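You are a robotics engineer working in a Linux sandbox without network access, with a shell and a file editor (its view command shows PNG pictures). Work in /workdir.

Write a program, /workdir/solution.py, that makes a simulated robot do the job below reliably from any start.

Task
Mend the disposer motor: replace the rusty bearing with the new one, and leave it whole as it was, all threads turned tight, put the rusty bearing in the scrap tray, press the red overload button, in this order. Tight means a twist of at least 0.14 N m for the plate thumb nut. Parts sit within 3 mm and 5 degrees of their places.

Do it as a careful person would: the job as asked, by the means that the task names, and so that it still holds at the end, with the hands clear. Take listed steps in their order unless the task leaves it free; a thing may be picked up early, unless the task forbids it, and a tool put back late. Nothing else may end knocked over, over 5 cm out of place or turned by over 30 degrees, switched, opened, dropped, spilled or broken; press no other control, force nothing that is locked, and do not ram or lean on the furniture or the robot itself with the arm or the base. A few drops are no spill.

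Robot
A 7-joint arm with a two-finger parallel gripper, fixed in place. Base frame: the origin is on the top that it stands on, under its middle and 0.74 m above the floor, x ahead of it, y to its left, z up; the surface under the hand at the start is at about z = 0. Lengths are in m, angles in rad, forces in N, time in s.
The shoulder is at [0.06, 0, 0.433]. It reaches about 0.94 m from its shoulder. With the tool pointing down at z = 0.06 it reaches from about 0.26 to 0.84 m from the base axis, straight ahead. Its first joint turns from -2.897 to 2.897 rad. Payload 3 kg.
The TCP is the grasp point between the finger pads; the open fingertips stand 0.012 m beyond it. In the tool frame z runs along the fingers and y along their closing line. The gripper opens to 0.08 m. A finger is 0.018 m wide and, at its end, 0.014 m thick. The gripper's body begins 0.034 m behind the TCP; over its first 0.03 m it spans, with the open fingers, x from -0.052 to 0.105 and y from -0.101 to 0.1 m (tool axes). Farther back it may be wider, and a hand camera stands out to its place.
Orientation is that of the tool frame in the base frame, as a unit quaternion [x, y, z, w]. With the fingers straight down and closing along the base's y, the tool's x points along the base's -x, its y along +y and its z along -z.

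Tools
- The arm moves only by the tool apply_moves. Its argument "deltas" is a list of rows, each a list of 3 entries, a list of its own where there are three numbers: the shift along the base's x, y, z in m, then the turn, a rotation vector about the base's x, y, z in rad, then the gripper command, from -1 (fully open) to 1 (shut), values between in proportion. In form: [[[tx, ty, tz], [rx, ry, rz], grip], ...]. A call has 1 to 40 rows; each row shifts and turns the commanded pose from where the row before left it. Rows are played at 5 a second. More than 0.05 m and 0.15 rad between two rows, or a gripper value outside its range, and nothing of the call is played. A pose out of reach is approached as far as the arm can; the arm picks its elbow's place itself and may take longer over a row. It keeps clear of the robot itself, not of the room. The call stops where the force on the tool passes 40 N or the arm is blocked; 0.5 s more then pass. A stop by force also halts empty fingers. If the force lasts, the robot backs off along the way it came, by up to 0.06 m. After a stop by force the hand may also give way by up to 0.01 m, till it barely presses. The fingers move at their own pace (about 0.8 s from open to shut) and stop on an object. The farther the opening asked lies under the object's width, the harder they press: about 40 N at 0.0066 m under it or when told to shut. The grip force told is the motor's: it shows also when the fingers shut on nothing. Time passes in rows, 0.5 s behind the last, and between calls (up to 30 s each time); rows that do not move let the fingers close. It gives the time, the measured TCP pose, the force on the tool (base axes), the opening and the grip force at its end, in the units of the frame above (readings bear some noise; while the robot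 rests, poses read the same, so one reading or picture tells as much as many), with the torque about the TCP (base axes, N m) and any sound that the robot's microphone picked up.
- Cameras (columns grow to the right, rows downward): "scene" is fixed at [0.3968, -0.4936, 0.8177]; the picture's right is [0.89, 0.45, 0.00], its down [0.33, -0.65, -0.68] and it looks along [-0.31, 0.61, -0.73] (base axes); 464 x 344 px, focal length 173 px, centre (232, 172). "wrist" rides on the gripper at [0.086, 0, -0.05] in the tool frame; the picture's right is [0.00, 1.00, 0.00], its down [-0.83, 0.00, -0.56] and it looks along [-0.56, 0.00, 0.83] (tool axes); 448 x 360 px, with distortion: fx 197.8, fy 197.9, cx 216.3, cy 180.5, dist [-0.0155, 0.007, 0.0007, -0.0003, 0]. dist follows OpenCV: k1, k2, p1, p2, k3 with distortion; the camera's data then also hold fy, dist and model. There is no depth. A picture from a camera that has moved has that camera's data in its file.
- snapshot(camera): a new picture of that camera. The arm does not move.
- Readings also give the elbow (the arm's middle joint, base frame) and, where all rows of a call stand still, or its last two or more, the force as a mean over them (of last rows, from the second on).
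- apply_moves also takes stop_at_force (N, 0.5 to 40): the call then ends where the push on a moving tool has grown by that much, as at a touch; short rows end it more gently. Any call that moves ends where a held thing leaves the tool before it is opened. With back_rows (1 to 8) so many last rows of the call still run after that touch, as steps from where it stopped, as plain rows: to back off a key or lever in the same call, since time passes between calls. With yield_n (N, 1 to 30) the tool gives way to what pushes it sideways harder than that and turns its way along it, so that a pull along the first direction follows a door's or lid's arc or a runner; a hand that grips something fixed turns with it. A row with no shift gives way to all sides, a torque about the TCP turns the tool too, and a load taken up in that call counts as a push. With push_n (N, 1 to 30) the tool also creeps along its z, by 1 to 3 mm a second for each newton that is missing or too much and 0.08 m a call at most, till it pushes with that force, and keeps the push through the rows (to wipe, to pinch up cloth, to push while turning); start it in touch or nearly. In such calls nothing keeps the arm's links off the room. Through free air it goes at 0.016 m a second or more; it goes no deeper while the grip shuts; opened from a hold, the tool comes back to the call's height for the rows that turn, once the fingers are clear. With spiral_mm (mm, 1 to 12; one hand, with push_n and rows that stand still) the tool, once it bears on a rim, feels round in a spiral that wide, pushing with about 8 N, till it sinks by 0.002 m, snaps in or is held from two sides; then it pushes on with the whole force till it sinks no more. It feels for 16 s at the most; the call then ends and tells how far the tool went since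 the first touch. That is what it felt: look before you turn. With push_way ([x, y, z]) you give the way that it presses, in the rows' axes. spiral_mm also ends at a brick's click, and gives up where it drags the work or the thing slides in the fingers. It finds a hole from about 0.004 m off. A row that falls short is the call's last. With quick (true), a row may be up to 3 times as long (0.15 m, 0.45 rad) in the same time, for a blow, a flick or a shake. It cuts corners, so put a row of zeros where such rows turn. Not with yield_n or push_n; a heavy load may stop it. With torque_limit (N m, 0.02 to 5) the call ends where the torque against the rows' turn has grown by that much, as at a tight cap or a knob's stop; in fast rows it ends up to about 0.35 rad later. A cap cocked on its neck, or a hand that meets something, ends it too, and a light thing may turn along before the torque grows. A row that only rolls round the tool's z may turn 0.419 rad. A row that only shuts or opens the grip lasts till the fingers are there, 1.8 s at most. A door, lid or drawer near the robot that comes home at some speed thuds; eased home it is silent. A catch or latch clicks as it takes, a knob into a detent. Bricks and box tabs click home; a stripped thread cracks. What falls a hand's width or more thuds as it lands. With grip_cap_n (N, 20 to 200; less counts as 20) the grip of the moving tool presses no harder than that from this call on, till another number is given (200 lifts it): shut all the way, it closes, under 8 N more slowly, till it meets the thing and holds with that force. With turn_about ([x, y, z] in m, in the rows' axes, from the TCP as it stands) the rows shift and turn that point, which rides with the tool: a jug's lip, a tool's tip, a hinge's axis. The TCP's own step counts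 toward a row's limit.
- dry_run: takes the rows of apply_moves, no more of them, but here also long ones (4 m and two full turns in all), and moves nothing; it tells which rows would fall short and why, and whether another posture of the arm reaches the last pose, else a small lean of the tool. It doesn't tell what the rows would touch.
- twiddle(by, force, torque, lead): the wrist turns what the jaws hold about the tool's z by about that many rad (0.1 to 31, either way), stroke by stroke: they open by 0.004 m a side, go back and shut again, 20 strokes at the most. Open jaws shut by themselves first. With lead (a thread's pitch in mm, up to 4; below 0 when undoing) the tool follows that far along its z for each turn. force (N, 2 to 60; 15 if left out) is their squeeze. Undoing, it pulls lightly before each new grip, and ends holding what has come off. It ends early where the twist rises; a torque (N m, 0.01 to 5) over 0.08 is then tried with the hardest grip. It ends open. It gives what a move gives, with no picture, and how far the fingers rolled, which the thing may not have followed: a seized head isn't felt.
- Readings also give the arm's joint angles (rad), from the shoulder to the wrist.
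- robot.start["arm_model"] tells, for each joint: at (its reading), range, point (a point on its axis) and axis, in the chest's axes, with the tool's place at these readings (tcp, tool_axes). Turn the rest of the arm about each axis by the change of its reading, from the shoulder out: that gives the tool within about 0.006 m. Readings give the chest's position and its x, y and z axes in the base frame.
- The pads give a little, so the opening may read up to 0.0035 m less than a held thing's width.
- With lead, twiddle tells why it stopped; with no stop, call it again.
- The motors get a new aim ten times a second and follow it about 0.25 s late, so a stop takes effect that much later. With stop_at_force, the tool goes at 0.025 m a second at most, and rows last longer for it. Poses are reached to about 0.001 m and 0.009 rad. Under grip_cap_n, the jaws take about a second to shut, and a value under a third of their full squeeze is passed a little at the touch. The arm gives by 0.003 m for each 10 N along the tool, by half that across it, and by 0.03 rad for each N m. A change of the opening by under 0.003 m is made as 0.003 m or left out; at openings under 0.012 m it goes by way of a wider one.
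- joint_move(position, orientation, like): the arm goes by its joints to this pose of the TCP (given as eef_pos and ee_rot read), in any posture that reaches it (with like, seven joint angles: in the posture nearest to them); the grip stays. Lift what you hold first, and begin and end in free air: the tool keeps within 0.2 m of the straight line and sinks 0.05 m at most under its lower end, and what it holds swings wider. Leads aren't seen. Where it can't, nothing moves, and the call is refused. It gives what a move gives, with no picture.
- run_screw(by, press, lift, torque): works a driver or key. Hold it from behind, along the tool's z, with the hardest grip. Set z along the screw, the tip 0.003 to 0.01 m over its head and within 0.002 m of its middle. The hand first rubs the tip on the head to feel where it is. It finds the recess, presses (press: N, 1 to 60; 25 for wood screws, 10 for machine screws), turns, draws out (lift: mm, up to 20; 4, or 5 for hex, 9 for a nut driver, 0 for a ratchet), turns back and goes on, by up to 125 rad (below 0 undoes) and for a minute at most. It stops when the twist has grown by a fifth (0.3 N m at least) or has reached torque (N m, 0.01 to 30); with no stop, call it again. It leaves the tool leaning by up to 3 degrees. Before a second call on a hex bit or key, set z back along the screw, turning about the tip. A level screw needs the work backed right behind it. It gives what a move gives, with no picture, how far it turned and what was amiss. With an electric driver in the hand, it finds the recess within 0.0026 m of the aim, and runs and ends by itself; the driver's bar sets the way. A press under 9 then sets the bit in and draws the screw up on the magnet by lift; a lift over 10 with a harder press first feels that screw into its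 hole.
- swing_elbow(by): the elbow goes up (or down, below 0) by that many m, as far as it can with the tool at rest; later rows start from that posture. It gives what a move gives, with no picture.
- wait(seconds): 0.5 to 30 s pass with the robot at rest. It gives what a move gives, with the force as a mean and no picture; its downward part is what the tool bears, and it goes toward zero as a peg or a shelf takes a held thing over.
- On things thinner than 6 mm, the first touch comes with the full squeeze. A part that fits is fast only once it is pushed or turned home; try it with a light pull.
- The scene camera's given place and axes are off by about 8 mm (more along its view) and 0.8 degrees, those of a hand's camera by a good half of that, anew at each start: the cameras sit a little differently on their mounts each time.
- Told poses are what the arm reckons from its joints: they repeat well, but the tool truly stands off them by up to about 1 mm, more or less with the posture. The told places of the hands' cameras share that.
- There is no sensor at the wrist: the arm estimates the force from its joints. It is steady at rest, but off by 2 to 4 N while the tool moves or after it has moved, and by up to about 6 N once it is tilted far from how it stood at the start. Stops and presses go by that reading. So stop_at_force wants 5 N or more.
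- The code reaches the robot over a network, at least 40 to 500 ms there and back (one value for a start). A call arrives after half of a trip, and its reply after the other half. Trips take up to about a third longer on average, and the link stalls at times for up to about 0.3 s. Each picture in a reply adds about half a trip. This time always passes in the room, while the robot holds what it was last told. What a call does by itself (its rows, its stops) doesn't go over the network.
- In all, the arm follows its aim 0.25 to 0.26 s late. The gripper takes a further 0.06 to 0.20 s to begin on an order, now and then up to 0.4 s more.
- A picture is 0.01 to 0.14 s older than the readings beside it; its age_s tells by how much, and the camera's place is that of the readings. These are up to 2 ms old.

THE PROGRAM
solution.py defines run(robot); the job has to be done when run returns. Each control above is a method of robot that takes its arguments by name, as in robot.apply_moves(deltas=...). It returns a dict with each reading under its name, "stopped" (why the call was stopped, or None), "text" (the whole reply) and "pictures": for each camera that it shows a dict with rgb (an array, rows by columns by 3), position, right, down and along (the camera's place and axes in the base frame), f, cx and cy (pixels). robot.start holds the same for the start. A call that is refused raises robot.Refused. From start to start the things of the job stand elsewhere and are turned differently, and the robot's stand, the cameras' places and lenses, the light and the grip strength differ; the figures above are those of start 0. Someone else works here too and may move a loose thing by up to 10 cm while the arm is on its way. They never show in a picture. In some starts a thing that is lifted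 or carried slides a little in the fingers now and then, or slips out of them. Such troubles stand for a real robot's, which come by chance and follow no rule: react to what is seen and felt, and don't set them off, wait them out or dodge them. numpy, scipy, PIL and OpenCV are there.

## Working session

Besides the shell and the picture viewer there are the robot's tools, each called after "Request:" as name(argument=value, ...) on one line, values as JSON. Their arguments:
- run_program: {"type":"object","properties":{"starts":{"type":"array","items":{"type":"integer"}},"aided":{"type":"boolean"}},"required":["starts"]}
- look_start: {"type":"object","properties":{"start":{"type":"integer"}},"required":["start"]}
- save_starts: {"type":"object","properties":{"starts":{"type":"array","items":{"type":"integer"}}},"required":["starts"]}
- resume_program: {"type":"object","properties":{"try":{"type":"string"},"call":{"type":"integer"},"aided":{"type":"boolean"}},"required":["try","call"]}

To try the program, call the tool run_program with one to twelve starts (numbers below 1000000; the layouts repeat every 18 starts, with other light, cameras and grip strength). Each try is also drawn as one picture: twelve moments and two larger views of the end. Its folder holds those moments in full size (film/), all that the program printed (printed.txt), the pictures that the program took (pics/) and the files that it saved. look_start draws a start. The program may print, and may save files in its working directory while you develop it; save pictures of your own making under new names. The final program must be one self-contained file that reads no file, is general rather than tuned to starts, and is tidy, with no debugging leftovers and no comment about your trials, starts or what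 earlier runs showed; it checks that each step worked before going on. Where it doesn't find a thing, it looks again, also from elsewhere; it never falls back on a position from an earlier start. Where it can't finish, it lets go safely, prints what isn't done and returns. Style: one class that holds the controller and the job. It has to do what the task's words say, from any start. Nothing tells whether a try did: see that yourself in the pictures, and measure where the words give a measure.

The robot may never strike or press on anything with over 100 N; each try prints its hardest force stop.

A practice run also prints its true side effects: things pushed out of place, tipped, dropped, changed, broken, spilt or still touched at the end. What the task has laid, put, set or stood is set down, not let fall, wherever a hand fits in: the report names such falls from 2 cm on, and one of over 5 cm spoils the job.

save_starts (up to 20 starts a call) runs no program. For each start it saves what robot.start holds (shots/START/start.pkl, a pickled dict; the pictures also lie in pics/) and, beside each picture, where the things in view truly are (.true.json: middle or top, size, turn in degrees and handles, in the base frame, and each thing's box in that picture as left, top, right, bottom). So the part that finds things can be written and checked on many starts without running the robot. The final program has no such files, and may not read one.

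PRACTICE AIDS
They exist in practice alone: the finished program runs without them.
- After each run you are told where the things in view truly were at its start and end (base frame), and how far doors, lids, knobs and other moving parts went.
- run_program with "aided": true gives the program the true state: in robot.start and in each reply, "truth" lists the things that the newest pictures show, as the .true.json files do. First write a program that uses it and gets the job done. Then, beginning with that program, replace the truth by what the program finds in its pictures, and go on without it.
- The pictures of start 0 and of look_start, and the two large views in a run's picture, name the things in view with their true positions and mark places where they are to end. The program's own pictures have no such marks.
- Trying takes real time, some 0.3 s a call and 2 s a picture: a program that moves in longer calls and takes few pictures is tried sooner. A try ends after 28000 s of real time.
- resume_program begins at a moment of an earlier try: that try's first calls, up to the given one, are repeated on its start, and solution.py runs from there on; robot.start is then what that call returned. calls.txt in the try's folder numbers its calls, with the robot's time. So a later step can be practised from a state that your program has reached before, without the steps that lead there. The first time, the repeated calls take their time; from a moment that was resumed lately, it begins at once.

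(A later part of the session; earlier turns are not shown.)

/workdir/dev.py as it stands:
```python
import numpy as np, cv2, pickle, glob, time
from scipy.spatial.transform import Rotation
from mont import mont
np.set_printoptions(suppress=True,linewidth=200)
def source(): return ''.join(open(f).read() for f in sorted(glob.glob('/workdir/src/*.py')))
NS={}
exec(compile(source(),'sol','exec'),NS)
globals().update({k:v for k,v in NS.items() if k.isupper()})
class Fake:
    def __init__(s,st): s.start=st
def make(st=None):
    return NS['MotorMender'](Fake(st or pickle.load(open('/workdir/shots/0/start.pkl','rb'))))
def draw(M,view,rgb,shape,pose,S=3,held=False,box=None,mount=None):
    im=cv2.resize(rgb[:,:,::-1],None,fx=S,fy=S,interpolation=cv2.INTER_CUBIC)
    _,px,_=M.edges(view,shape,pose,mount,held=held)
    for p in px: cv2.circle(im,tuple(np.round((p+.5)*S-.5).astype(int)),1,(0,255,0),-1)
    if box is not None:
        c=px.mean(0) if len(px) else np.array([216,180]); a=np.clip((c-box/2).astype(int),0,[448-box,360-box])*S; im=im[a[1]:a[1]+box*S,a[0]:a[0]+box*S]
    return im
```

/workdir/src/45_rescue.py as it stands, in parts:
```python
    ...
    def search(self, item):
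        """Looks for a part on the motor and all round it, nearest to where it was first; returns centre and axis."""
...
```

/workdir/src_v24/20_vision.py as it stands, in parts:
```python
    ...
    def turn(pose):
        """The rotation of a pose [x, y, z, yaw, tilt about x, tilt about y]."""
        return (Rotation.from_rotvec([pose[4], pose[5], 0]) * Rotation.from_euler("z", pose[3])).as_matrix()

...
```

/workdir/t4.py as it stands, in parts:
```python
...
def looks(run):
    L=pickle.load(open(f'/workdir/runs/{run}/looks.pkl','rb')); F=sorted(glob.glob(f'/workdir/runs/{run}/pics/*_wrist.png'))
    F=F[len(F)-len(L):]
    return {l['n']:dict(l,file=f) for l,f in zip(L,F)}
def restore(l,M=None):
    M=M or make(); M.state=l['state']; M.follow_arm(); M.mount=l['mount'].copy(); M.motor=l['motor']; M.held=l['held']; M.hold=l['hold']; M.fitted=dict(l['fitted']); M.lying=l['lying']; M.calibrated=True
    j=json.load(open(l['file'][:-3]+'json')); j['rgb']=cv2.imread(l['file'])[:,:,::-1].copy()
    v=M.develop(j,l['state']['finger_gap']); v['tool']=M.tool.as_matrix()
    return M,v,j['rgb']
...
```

View /tmp/a.png

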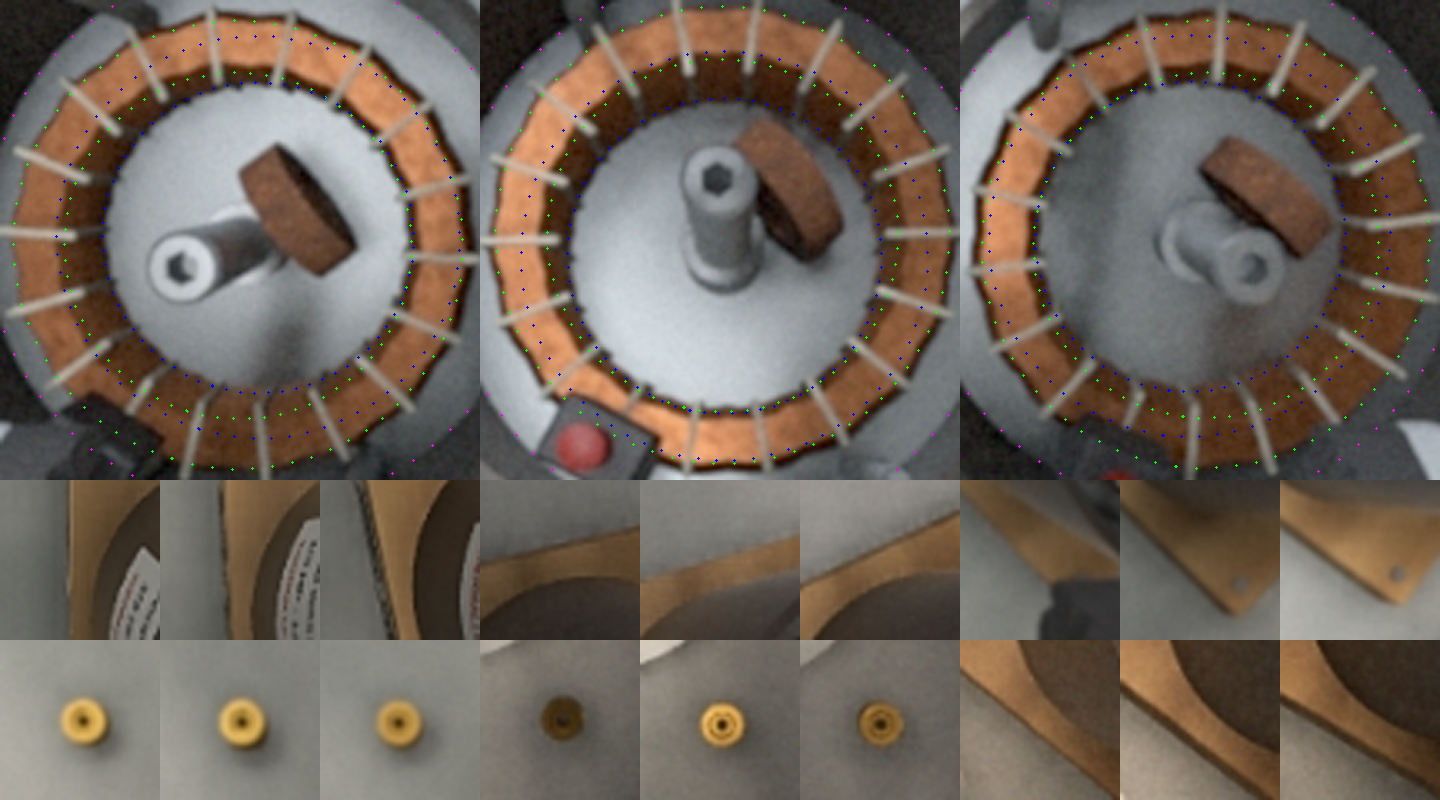

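```bash
cd /workdir && cat > t25.py <<'E'
from t4 import *
import re
for run in sys.argv[2:]:
    T=open(f'runs/{run}/log.txt').read(); L=looks(run)
    for d in re.finditer('R drop (%s)'%sys.argv[1],T):
        name=d.group(1); U=T[d.start():]; 
        for m in list(re.finditer(r'> rescue .*\} \[([^]]*)\] \[([^]]*)\]',U))[:1]:
            n=int(re.findall(r'#(\d+) snap',U[:m.start()])[0]); M,v,_=restore(L[n]); R=M.turn(M.motor); o=np.r_[M.motor[:2],0]
            t=next((t for k in sorted(L) if n<=k<n+8 for t in L[k]['truth'] if name[-6:] in t['name']),None)
            c=np.array(m.group(1).split(),float); a=np.array(m.group(2).split(),float)
            loc=lambda p:'r%.1f az%.0f z%.1f'%(np.hypot(*(p-o)[:2])*1e3,np.degrees(np.arctan2(*(p-o)[1::-1])),p[2]*1e3)
            print(run,name,'true',t and (loc(np.array(t['centre'])),t.get('tilt')),'est',loc(c),'axis az%.0f z%.2f'%(np.degrees(np.arctan2(a[1],a[0])),a[2]))
            for l in U[m.end():].split('\n')[1:16]:
                if '!!' in l or 'lay_flat' in l: print('   ',l.strip()[:60]); break
                if 'go_down' in l: print('    yaw %.0f'%np.degrees(float(l.split()[-2])),end='')
                if "'stop_at_force': 8" in l or ' n=4 ' in l or ('go_down' not in l and "'stop_at_force': 15" in l): print(' |',loc(np.array(re.search(r'p=\[([^]]*)',l).group(1).split(),float)-(0,0,.012)),re.search(r'gap=\S*',l).group(0),'STOP'*('stopped' in l),end='')
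E
python3 t25.py "collar|rusty bearing" 026_start{0,1,3,5,7,8,10,11,12,14}
```

```text
026_start0 collar true ('r27.6 az-16 z125.0', 90) est r27.9 az-16 z125.8 axis az-19 z0.03
 | r28.0 az-15 z193.0 gap=0.0396     yaw 160 | r28.7 az-15 z132.6 gap=0.0396  | r30.4 az-14 z137.1 gap=0.0     !! rescue RuntimeError('the collar could not be lifted')
026_start1 collar true ('r30.5 az-102 z126.0', 131) est r29.6 az-103 z126.2 axis az-111 z0.60
 | r23.8 az-102 z193.1 gap=0.0395     yaw 74 | r23.0 az-103 z132.3 gap=0.0395  | r23.5 az-98 z137.7 gap=0.0     !! rescue RuntimeError('the collar could not be lifted')
026_start3 collar true ('r63.3 az-17 z125.0', 90) est r65.7 az-18 z124.5 axis az-30 z0.18
 | r65.4 az-18 z192.7 gap=0.0395     yaw 69 | r65.9 az-18 z131.6 gap=0.0315  | r70.1 az-19 z132.2 gap=0.0152  | r66.7 az-22 z135.3 gap=0.0148 STOP    !! rescue RuntimeError('the collar could not be lifted')
026_start5 collar true ('r24.1 az-69 z125.0', 90) est r91.4 az-56 z28.2 axis az38 z0.17
 | r126.1 az-55 z61.2 gap=0.0399     yaw 126 | r97.9 az-56 z25.8 gap=0.03  | r97.9 az-56 z25.9 gap=0.0     !! rescue RuntimeError('the collar could not be lifted')
026_start7 collar true ('r29.3 az-52 z118.0', 180) est r28.8 az-53 z119.0 axis az48 z1.00
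 | r29.5 az-54 z193.7 gap=0.0399     yaw 103 | r28.6 az-53 z132.7 gap=0.0399  | r28.6 az-53 z132.6 gap=0.0     !! rescue RuntimeError('the collar could not be lifted')
026_start8 collar true ('r33.2 az-90 z125.0', 48) est r34.2 az-90 z127.2 axis az93 z0.61
 | r31.2 az-89 z193.1 gap=0.0398     yaw 92 | r30.9 az-90 z131.8 gap=0.0398  | r30.9 az-90 z131.9 gap=0.0     !! rescue RuntimeError('the collar could not be lifted')
026_start10 collar true ('r29.1 az-110 z118.0', 180) est r29.5 az-109 z119.7 axis az-154 z1.00
 | r29.4 az-111 z193.7 gap=0.0399     yaw 80 | r29.5 az-108 z132.5 gap=0.0399  | r29.6 az-108 z132.4 gap=0.0     !! rescue RuntimeError('the collar could not be lifted')
026_start11 collar true ('r33.5 az-71 z125.0', 90) est r33.4 az-70 z126.6 axis az114 z0.02
 | r32.6 az-71 z193.5 gap=0.0397     yaw 115 | r32.9 az-70 z132.2 gap=0.0397  | r32.3 az-70 z137.2 gap=0.0     !! rescue RuntimeError('the collar could not be lifted')
026_start12 collar true ('r230.9 az-85 z6.0', 0) est r228.2 az-85 z14.2 axis az-65 z0.98
 | r227.2 az-85 z52.7 gap=0.0399     yaw 115 | r228.3 az-85 z8.1 gap=0.0399  | r228.2 az-85 z8.2 gap=0.0245  | r227.7 az-85 z53.5 gap=0.0245     > lay_flat
026_start12 rusty bearing true ('r297.3 az-167 z10.0', 0) est r98.6 az-95 z23.0 axis az-43 z1.00
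 | r125.6 az-93 z57.1 gap=0.0486     yaw 92 | r99.7 az-94 z21.4 gap=0.0486  | r99.7 az-94 z21.4 gap=0.0339  | r127.3 az-93 z57.5 gap=0.0339     > lay_flat
026_start12 collar true ('r69.8 az-60 z125.0', 90) est r72.1 az-60 z124.7 axis az-62 z0.26
 | r72.0 az-60 z192.3 gap=0.0399     yaw 29 | r71.8 az-60 z131.5 gap=0.0318  | r73.5 az-60 z131.9 gap=0.0161  | r72.8 az-61 z132.9 gap=0.0157 STOP    !! rescue RuntimeError('the collar could not be lifted')
026_start14 collar true ('r28.6 az-67 z126.0', 121) est r28.6 az-68 z126.8 axis az-66 z0.50
 | r28.6 az-66 z192.9 gap=0.0395     yaw 115 | r28.6 az-67 z132.8 gap=0.0395  | r28.7 az-67 z137.3 gap=0.0     !! rescue RuntimeError('the collar could not be lifted')
```

```bash
cd /workdir && wc -l src/*.py && cat build.sh && cat src/00_head.py src/10_motion.py
```

```text
  125 src/00_head.py
  230 src/10_motion.py
  200 src/20_vision.py
  315 src/30_find.py
  152 src/35_lost.py
  170 src/40_hold.py
  143 src/45_rescue.py
  235 src/50_job.py
 1570 total
#!/bin/bash
# build.sh [dev|final] [extra file]
cd /workdir
if [ "$1" = final ]; then cat src/*.py > solution.py; else cat src/*.py tracer.py $2 > solution.py; fi
python3 -m py_compile solution.py && wc -l solution.py
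"""Mends the disposer motor: swaps its bearing, closes it, scraps the old bearing, resets it."""

import cv2
import numpy as np
from scipy.optimize import least_squares
from scipy.spatial.transform import Rotation

# Hue, its spread (degrees), and the least and the most saturation.
COLOURS = {
    "red": (0, 10, 0.45, 1),
    "rust": (18, 12, 0.35, 0.58),
    "bronze": (36, 10, 0.42, 1),
    "brass": (44, 10, 0.42, 1),
    "blue": (218, 20, 0.3, 1),
    "steel": (0, 180, 0, 0.2),
}
EDGE_NOISE = 1.0
SURE = 0.5

# Shapes, in metres from the middle of their underside. Circles are (x, y, z, radius), boxes are
# level rectangles (x0, x1, y0, y1, z), solids are upright cylinders (x, y, low, high, radius) that
# hide what lies behind them, and spots are coloured rings (x, y, z, radius, colour).
BEARING = {
    "circles": [(0, 0, 0.011, 0.0175), (0, 0, 0.011, 0.015), (0, 0, 0.011, 0.0105),
                (0, 0, 0.011, 0.008), (0, 0, 0, 0.0175)],
    "solids": [(0, 0, 0, 0.0107, 0.0172)],
    "width": 0.035, "height": 0.011, "grasp": 0.0138,
}
NUT = {
    "circles": [(0, 0, 0.0118, 0.0102), (0, 0, 0.0113, 0.0033), (0, 0, 0.0018, 0.0105)],
    "solids": [(0, 0, 0.002, 0.0104, 0.0103)],
    "spots": [(0, 0, 0.0118, 0.008, "brass")],
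    "width": 0.0213, "height": 0.012, "grasp": 0.0142,
}
PARTS = {
    "near nut": NUT,
    "far nut": NUT,
    "collar": {
        "circles": [(0, 0, 0.012, 0.0129), (0, 0, 0.012, 0.0079), (0, 0, 0.0004, 0.0129)],
        "solids": [(0, 0, 0, 0.0117, 0.0127)],
        "spots": [(0, 0, 0.012, 0.0105, "bronze")],
        "width": 0.026, "height": 0.012, "grasp": 0.014,
    },
    "rusty bearing": dict(BEARING, spots=[(0, 0, 0.011, 0.0162, "rust")],
                          circles=[(0, 0, 0.011, 0.0175), (0, 0, 0.011, 0.008), (0, 0, 0, 0.0175)]),
    "new bearing": dict(BEARING, spots=[(0, 0, 0.011, 0.0128, "blue")]),
    "plate": {
        "circles": [(0, 0, 0.004, 0.081), (0, 0, 0.019, 0.023), (0, 0, 0.019, 0.0111),
                    (0, 0, 0.004, 0.023), (0.03, -0.052, 0.004, 0.007), (-0.026, 0.052, 0.0094, 0.0082)],
        "boxes": [(-0.026, 0.014, -0.064, -0.04, 0.0043)],
        "solids": [(0, 0, 0.004, 0.0185, 0.0225)],
        "spots": [(0.0065, -0.0465, 0.0043, 0.001, "red"), (0, 0, 0.004, 0.045, "steel")],
        "width": 0.0448, "height": 0.019, "grasp": 0.0175, "keyed": True,
    },
}
BUTTON = np.array([0.03, -0.052, 0.159])
BUTTON_TRAVEL = 0.004
HOUSING = {
    "circles": [],
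    "boxes": [(-0.095, 0.095, -0.09, 0.09, 0.017)],
    "solids": [(0, 0, 0.017, 0.149, 0.0805), (0.03, -0.052, 0.15, 0.1585, 0.005)],
    "spots": [(*BUTTON, 0.002, "red")],
    "keyed": True,
}
OPEN_TOP = [(0, 0, 0.15, 0.081), (0, 0, 0.15, 0.077), (0, 0, 0.166, 0.0065), (*BUTTON, 0.005)]
STUD, POST_TOP = 0.069, 0.166
# The open motor's top as rings (x, y, inner radius, outer radius, height).
RELIEF = [(0, 0, -1, 0.081, 0.112), (0, 0, -1, 0.011, 0.126), (0, 0, -1, 0.007, POST_TOP),
          (0, 0, 0.04, 0.056, 0.1305), (0, 0, 0.077, 0.081, 0.15),
          (-STUD, 0, -1, 0.004, POST_TOP), (STUD, 0, -1, 0.004, POST_TOP),
          (*BUTTON[:2], -1, 0.012, 0.149), (*BUTTON[:2], -1, 0.005, BUTTON[2])]
SEATS = {
    "bearing": np.array([0, 0, 0.126]),
    "collar": np.array([0, 0, 0.137]),
    "plate": np.array([0, 0, 0.15]),
    "near stud": np.array([-STUD, 0, 0.154]),
    "far stud": np.array([STUD, 0, 0.154]),
}
MOTOR_RADIUS, MOTOR_HEIGHT, BOARD_TOP = 0.081, 0.17, 0.017
TRAY_FLOOR, SCRAP_RIM = 0.004, 0.022
THREAD_PITCH, THREAD_RUN = 0.001, 0.006
TIGHT_TORQUE = 0.18

# The robot: its shoulder axis, its stand's plate, and boxes round the hand in the tool frame.
SHOULDER = np.array([0.06, 0.0])
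STAND = np.array([[-0.2, -0.13, 0.07], [0.146, 0.213, 0.1]])
HAND = [((-0.022, -0.101, -0.07), (0.022, 0.101, -0.034)),
        ((-0.031, -0.101, -0.105), (0.031, 0.101, -0.07)),
        ((-0.052, -0.03, -0.09), (-0.03, 0.03, -0.045)),
        ((0.078, -0.013, -0.072), (0.0975, 0.013, -0.051)),
        ((0.1, -0.013, -0.072), (0.105, 0.013, -0.062)),
        ((-0.045, -0.045, -0.26), (0.045, 0.045, -0.105))]
FINGERTIP, FINGER_HALF_WIDTH, FINGER_THICKNESS, SPARE_GAP = 0.012, 0.009, 0.014, 0.014
CAMERA, CAMERA_LEAN = (0.086, 0, -0.05), 0.57
LEANS = (0.0, -0.12, 0.25, -0.25, 0.4, 0.55, -0.4, 0.7)
STEEP_LEANS = (-0.55, -0.65, 0.85, 0.97)
WRIST_TURN = (-1.5, 3.25)
STROKE = (-2.9, 1.2)
TRANSIT, NEAREST, MARGIN = 0.215, 0.315, 0.007


class MotorMender:
    """The arm's controller, its eyes and the job."""

    def __init__(self, robot):
        self.robot = robot
        self.state = robot.start
        self.gap = robot.start["finger_gap"]
        self.mount = np.zeros(6)
        self.calibrated = False
        self.motor = None
        self.fitted = {"bearing": "rusty bearing", "collar": "collar", "plate": "plate",
                       "near stud": "near nut", "far stud": "far nut"}
        self.lying = []
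        self.held = None
        self.hold = None
        self.askew = None
        self.way_up = []
        self.tray = None
        self.bench = None
        self.hand = np.vstack([
            np.stack(np.meshgrid(*[np.linspace(a, b, int((b - a) / 0.02) + 2) for a, b in zip(*box)]),
                     -1).reshape(-1, 3) for box in HAND])
        self.follow_arm()

    # ------------------------------------------------------------------ the arm
    # A stance is [x, y, z, yaw, lean]: at yaw 0 the camera is on the base's side of the fingers,
    # and a lean above 0 raises the camera's side.

    @staticmethod
    def attitude(yaw, lean):
        return Rotation.from_euler("ZY", [yaw, lean + np.pi])

    @staticmethod
    def polar(point):
        x, y = np.asarray(point)[:2] - SHOULDER
        return np.hypot(x, y), np.arctan2(y, x)

    @staticmethod
    def heading(angle):
        return np.array([np.cos(angle), np.sin(angle)])

    @property
    def tcp(self):
        return np.array(self.state["eef_pos"], float)

    @property
    def tool(self):
        return Rotation.from_quat(self.state["ee_rot"])

    def follow_arm(self):
        """Takes the measured pose for the commanded one."""
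        axes = self.tool.as_matrix()
        yaw = np.arctan2(-axes[0, 1], axes[1, 1])
        by_joint = self.polar(self.tcp)[1] - self.state["joint angles"][6]
        yaw += 2 * np.pi * np.round((by_joint - yaw) / (2 * np.pi))
        self.aim = np.r_[self.tcp, yaw, np.arctan2(axes[2, 0], -axes[2, 2])]
        self.aim_turn = self.tool

    def wrist_yaws(self, point, yaws=np.arange(0, 6.28, 0.1)):
        """Those of the yaws, give or take whole turns, that the wrist can take at the point."""
        base = self.polar(point)[1] + WRIST_TURN[0]
        turned = base + (np.asarray(yaws, float) - base) % (2 * np.pi)
        return [yaw for yaw in turned if yaw - base < WRIST_TURN[1] - WRIST_TURN[0]]

    def easy_yaw(self, point, yaws):
        """The one of the yaws, give or take whole turns, that is nearest to the middle of the wrist's range."""
        middle = self.polar(point)[1] + np.mean(WRIST_TURN)
        return middle + min((np.asarray(yaws) - middle + np.pi) % (2 * np.pi) - np.pi, key=abs)

    def grip(self):
        return float(np.clip(1 - self.gap / 0.04, -1, 1))

    def rows(self, path, step, twist=0.14):
        rows, stance, turn = [], self.aim, self.aim_turn
        for goal in path:
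            change = np.asarray(goal) - stance
            count = int(max(np.linalg.norm(change[:3]) / step, np.linalg.norm(change[3:]) / twist)) + 1
            for k in range(1, count + 1):
                following = self.attitude(*(stance + change * k / count)[3:])
                rows.append([(change[:3] / count).tolist(), (following * turn.inv()).as_rotvec().tolist(), self.grip()])
                turn = following
            stance = np.asarray(goal)
        return rows

    def reachable(self, path):
        rows = self.rows(path, 0.04)
        if len(rows) > 40:
            rows = self.rows(path, 0.12, 0.6)
        return len(rows) <= 40 and "fall short" not in self.robot.dry_run(deltas=rows)["text"]

    def play(self, rows, **options):
        """Plays rows; tells whether they all ran. Raises when the held part is lost."""
        whole = True
        for first in range(0, len(rows), 40):
            self.state = self.robot.apply_moves(deltas=rows[first:first + 40], **options)
            if self.state["stopped"] or "out of reach" in self.state["text"]:
                whole = False
                break
        if not whole:
            self.follow_arm()
        if self.held and ("left the tool" in self.state["text"] or self.state["finger_gap"] < 0.007):
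            name, self.held = self.held, None
            self.note_lying(name, np.r_[self.tcp, 0, 0, 0], lost=True)
            raise RuntimeError(f"the {name} slipped out of the fingers")
        return whole

    def still(self, count):
        return [[[0, 0, 0], [0, 0, 0], self.grip()]] * count

    def glide(self, *path, step=0.04, **options):
        """Moves through the stances; tells whether it got to the last."""
        if self.held:
            step = min(step, 0.025)
        if not self.play(self.rows(path, step, 0.1 if self.held else 0.14) + self.still(1), **options):
            return False
        self.aim = np.array(path[-1], float)
        self.aim_turn = self.attitude(*self.aim[3:])
        return True

    def go(self, *path, step=0.04):
        if not self.glide(*path, step=step):
            raise RuntimeError(f"the arm was stopped on its way: {self.state['stopped'] or 'out of reach'}")

    def at_height(self, z):
        return np.r_[self.aim[:2], z, self.aim[3:]]

    def settle(self, tolerance=0.0004):
        """Nudges the tool until its measured pose agrees with the commanded one."""
        for _ in range(3):
            shift = self.aim[:3] - self.tcp
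            turn = (self.aim_turn * self.tool.inv()).as_rotvec()
            if np.linalg.norm(shift[:2]) < tolerance and abs(shift[2]) < 0.001 and np.linalg.norm(turn) < 0.008:
                return
            self.play([[(0.8 * shift).tolist(), (0.8 * turn).tolist(), self.grip()]] + self.still(1))

    def touch(self, z, force=7, step=0.003):
        """Goes to the height unless something is in the way; tells whether it touched."""
        stance = self.at_height(z)
        touched = not self.glide(stance, step=step, stop_at_force=force)
        if touched:
            self.aim[3:] = stance[3:]
        return touched

    def roll(self, joint):
        """Rolls the hand about its own axis until the last joint reads this much; returns the turn."""
        change = self.state["joint angles"][6] - joint
        count = int(abs(change) / 0.35) + 1
        turn = self.aim_turn.apply([0, 0, -change / count])
        if not self.play([[[0, 0, 0], turn.tolist(), self.grip()]] * count + self.still(1)):
            raise RuntimeError("the wrist was stopped in a turn")
        self.aim[3] += change
        self.aim_turn = Rotation.from_rotvec(count * turn) * self.aim_turn
        return abs(change)

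    def straighten(self):
        """Brings the elbow back over the arm's line if it has wandered to one side."""
        if abs(self.state["joint angles"][2]) > 0.5:
            self.state = self.robot.swing_elbow(by=0.2)
            self.follow_arm()

    def jaws(self, gap):
        if gap > 0:
            self.held = None
        self.gap = min(gap, 0.08)
        self.play(self.still(3 if gap else 4))

    def gripping(self, name):
        return -0.0035 < self.state["finger_gap"] - PARTS[name]["width"] < 0.002

    def clearance(self, stance, load=0.03):
        """The room between the hand, with a load of this radius, and the motor, the stand or the bench."""
        points = self.attitude(*stance[3:]).apply(self.hand) + stance[:3]
        inward = self.heading(self.polar(stance)[1])
        wrist = self.attitude(*stance[3:]).apply([0, 0, -0.207]) + stance[:3] - np.r_[0.088 * inward, 0]
        points = np.vstack([points, wrist, stance[:3] - (0, 0, FINGERTIP)])
        girth = np.zeros(len(points))
        girth[-2] = 0.06
        wide = np.linalg.norm(points[:, :2] - self.motor[:2], axis=1) - MOTOR_RADIUS
        wide[-1] -= MOTOR_RADIUS if self.held == "plate" else load
        high = points[:, 2] - MOTOR_HEIGHT
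        to_motor = np.hypot(np.maximum(wide, 0), np.maximum(high, 0)) - girth
        to_stand = np.linalg.norm(np.maximum(np.maximum(STAND[0] - points, points - STAND[1]), 0), axis=1) - girth
        return min(to_motor.min(), to_stand.min() + 0.9 * MARGIN, points[:-1, 2].min() - 0.003)

    def clear_path(self, path, room):
        for start, end in zip(path, path[1:]):
            count = int(max(np.linalg.norm((end - start)[:3]) / 0.015, np.abs(end - start)[3:].max() / 0.15)) + 2
            if any(self.clearance(s) < room for s in np.linspace(start, end, count)):
                return False
        return True

    def route(self, stance):
        """The way to a stance: straight where that is clear, else over the motor and round the base."""
        stance = np.asarray(stance, float)
        line = np.linspace(self.aim, stance, 12)
        radii = [self.polar(s)[0] for s in line]
        if min(radii) >= min(NEAREST, radii[0], radii[-1]) - 0.003 and self.clear_path([self.aim, stance], 0.025):
            return [stance]
        (r0, a0), (r1, a1) = self.polar(self.aim), self.polar(stance)
        line[:, 2] = np.linspace(max(self.aim[2], TRANSIT), max(stance[2], TRANSIT), len(line))
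        for s, r, a in zip(line, np.linspace(r0, r1, len(line)), np.linspace(a0, a1, len(line))):
            s[:2] = SHOULDER + r * self.heading(a)
            s[2] = max(s[2], TRANSIT - 0.02 - self.attitude(*s[3:]).apply(self.hand)[:, 2].min())
        return [*line[[0, 3, 6, 9, 11]], stance]

    def travel(self, stance):
        self.go(*self.route(stance))

    def go_down(self, stances, hover, **options):
        """Goes to just short of the first of the stances that the arm can get to; returns that stance."""
        for stance in stances:
            radius, angle = self.polar(stance)
            near = stance + (0, 0, hover, 0, 0)
            detours = ((0.16, 0), (0.12, 0), (0.12, -0.5), (0.12, 0.5)) * int(radius < NEAREST)
            for height, swing in ((TRANSIT, 0), *detours):
                entry = SHOULDER + max(radius, NEAREST) * self.heading(angle + swing)
                way = [np.r_[entry, max(TRANSIT, near[2]), near[3:]],
                       np.r_[near[:2], max(height, near[2]), near[3:]], near]
                if self.clear_path([*way, stance], MARGIN) and self.reachable([*self.route(way[0]), *way, stance]):
                    self.travel(way[0])
                    self.way_up = way[::-1]
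                    if self.reachable([*way[1:], stance]) and self.glide(*way[1:], **options):
                        return stance
                    self.rise()
        raise RuntimeError("the hand finds no way down to the place")

    def rise(self):
        """Goes up to the height of travel: the way the hand came, else straight up, else away from the base."""
        way = [stance for stance in self.way_up if stance[2] > self.aim[2] - 0.005]
        if way:
            self.glide(self.at_height(way[0][2]), *way)
        self.way_up = []
        if self.aim[2] > TRANSIT - 0.003 or self.glide(self.at_height(TRANSIT)):
            return
        for swing in (0, -0.5, 0.5, -1, 1):
            self.straighten()
            radius, angle = self.polar(self.aim)
            stance = np.r_[SHOULDER + max(radius, NEAREST) * self.heading(angle + swing), TRANSIT, self.aim[3:]]
            if self.clear_path([self.aim, stance], 0) and self.glide(stance):
                return
        raise RuntimeError("the hand finds no way up")

    def look(self):
        view = self.develop(self.robot.snapshot(camera="wrist")["pictures"]["wrist"], self.state["finger_gap"])
        view["tool"] = self.tool.as_matrix()
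        return view

    def look_down(self, point, height=0.37):
        """A view from straight over a point, or from as near to that as the arm gets."""
        radius, angle = self.polar(point)
        place = SHOULDER + np.clip(radius + 0.045, 0.3, 0.62) * self.heading(angle)
        self.glide(*self.route([*place, height, angle, CAMERA_LEAN]))
        return self.look()
```

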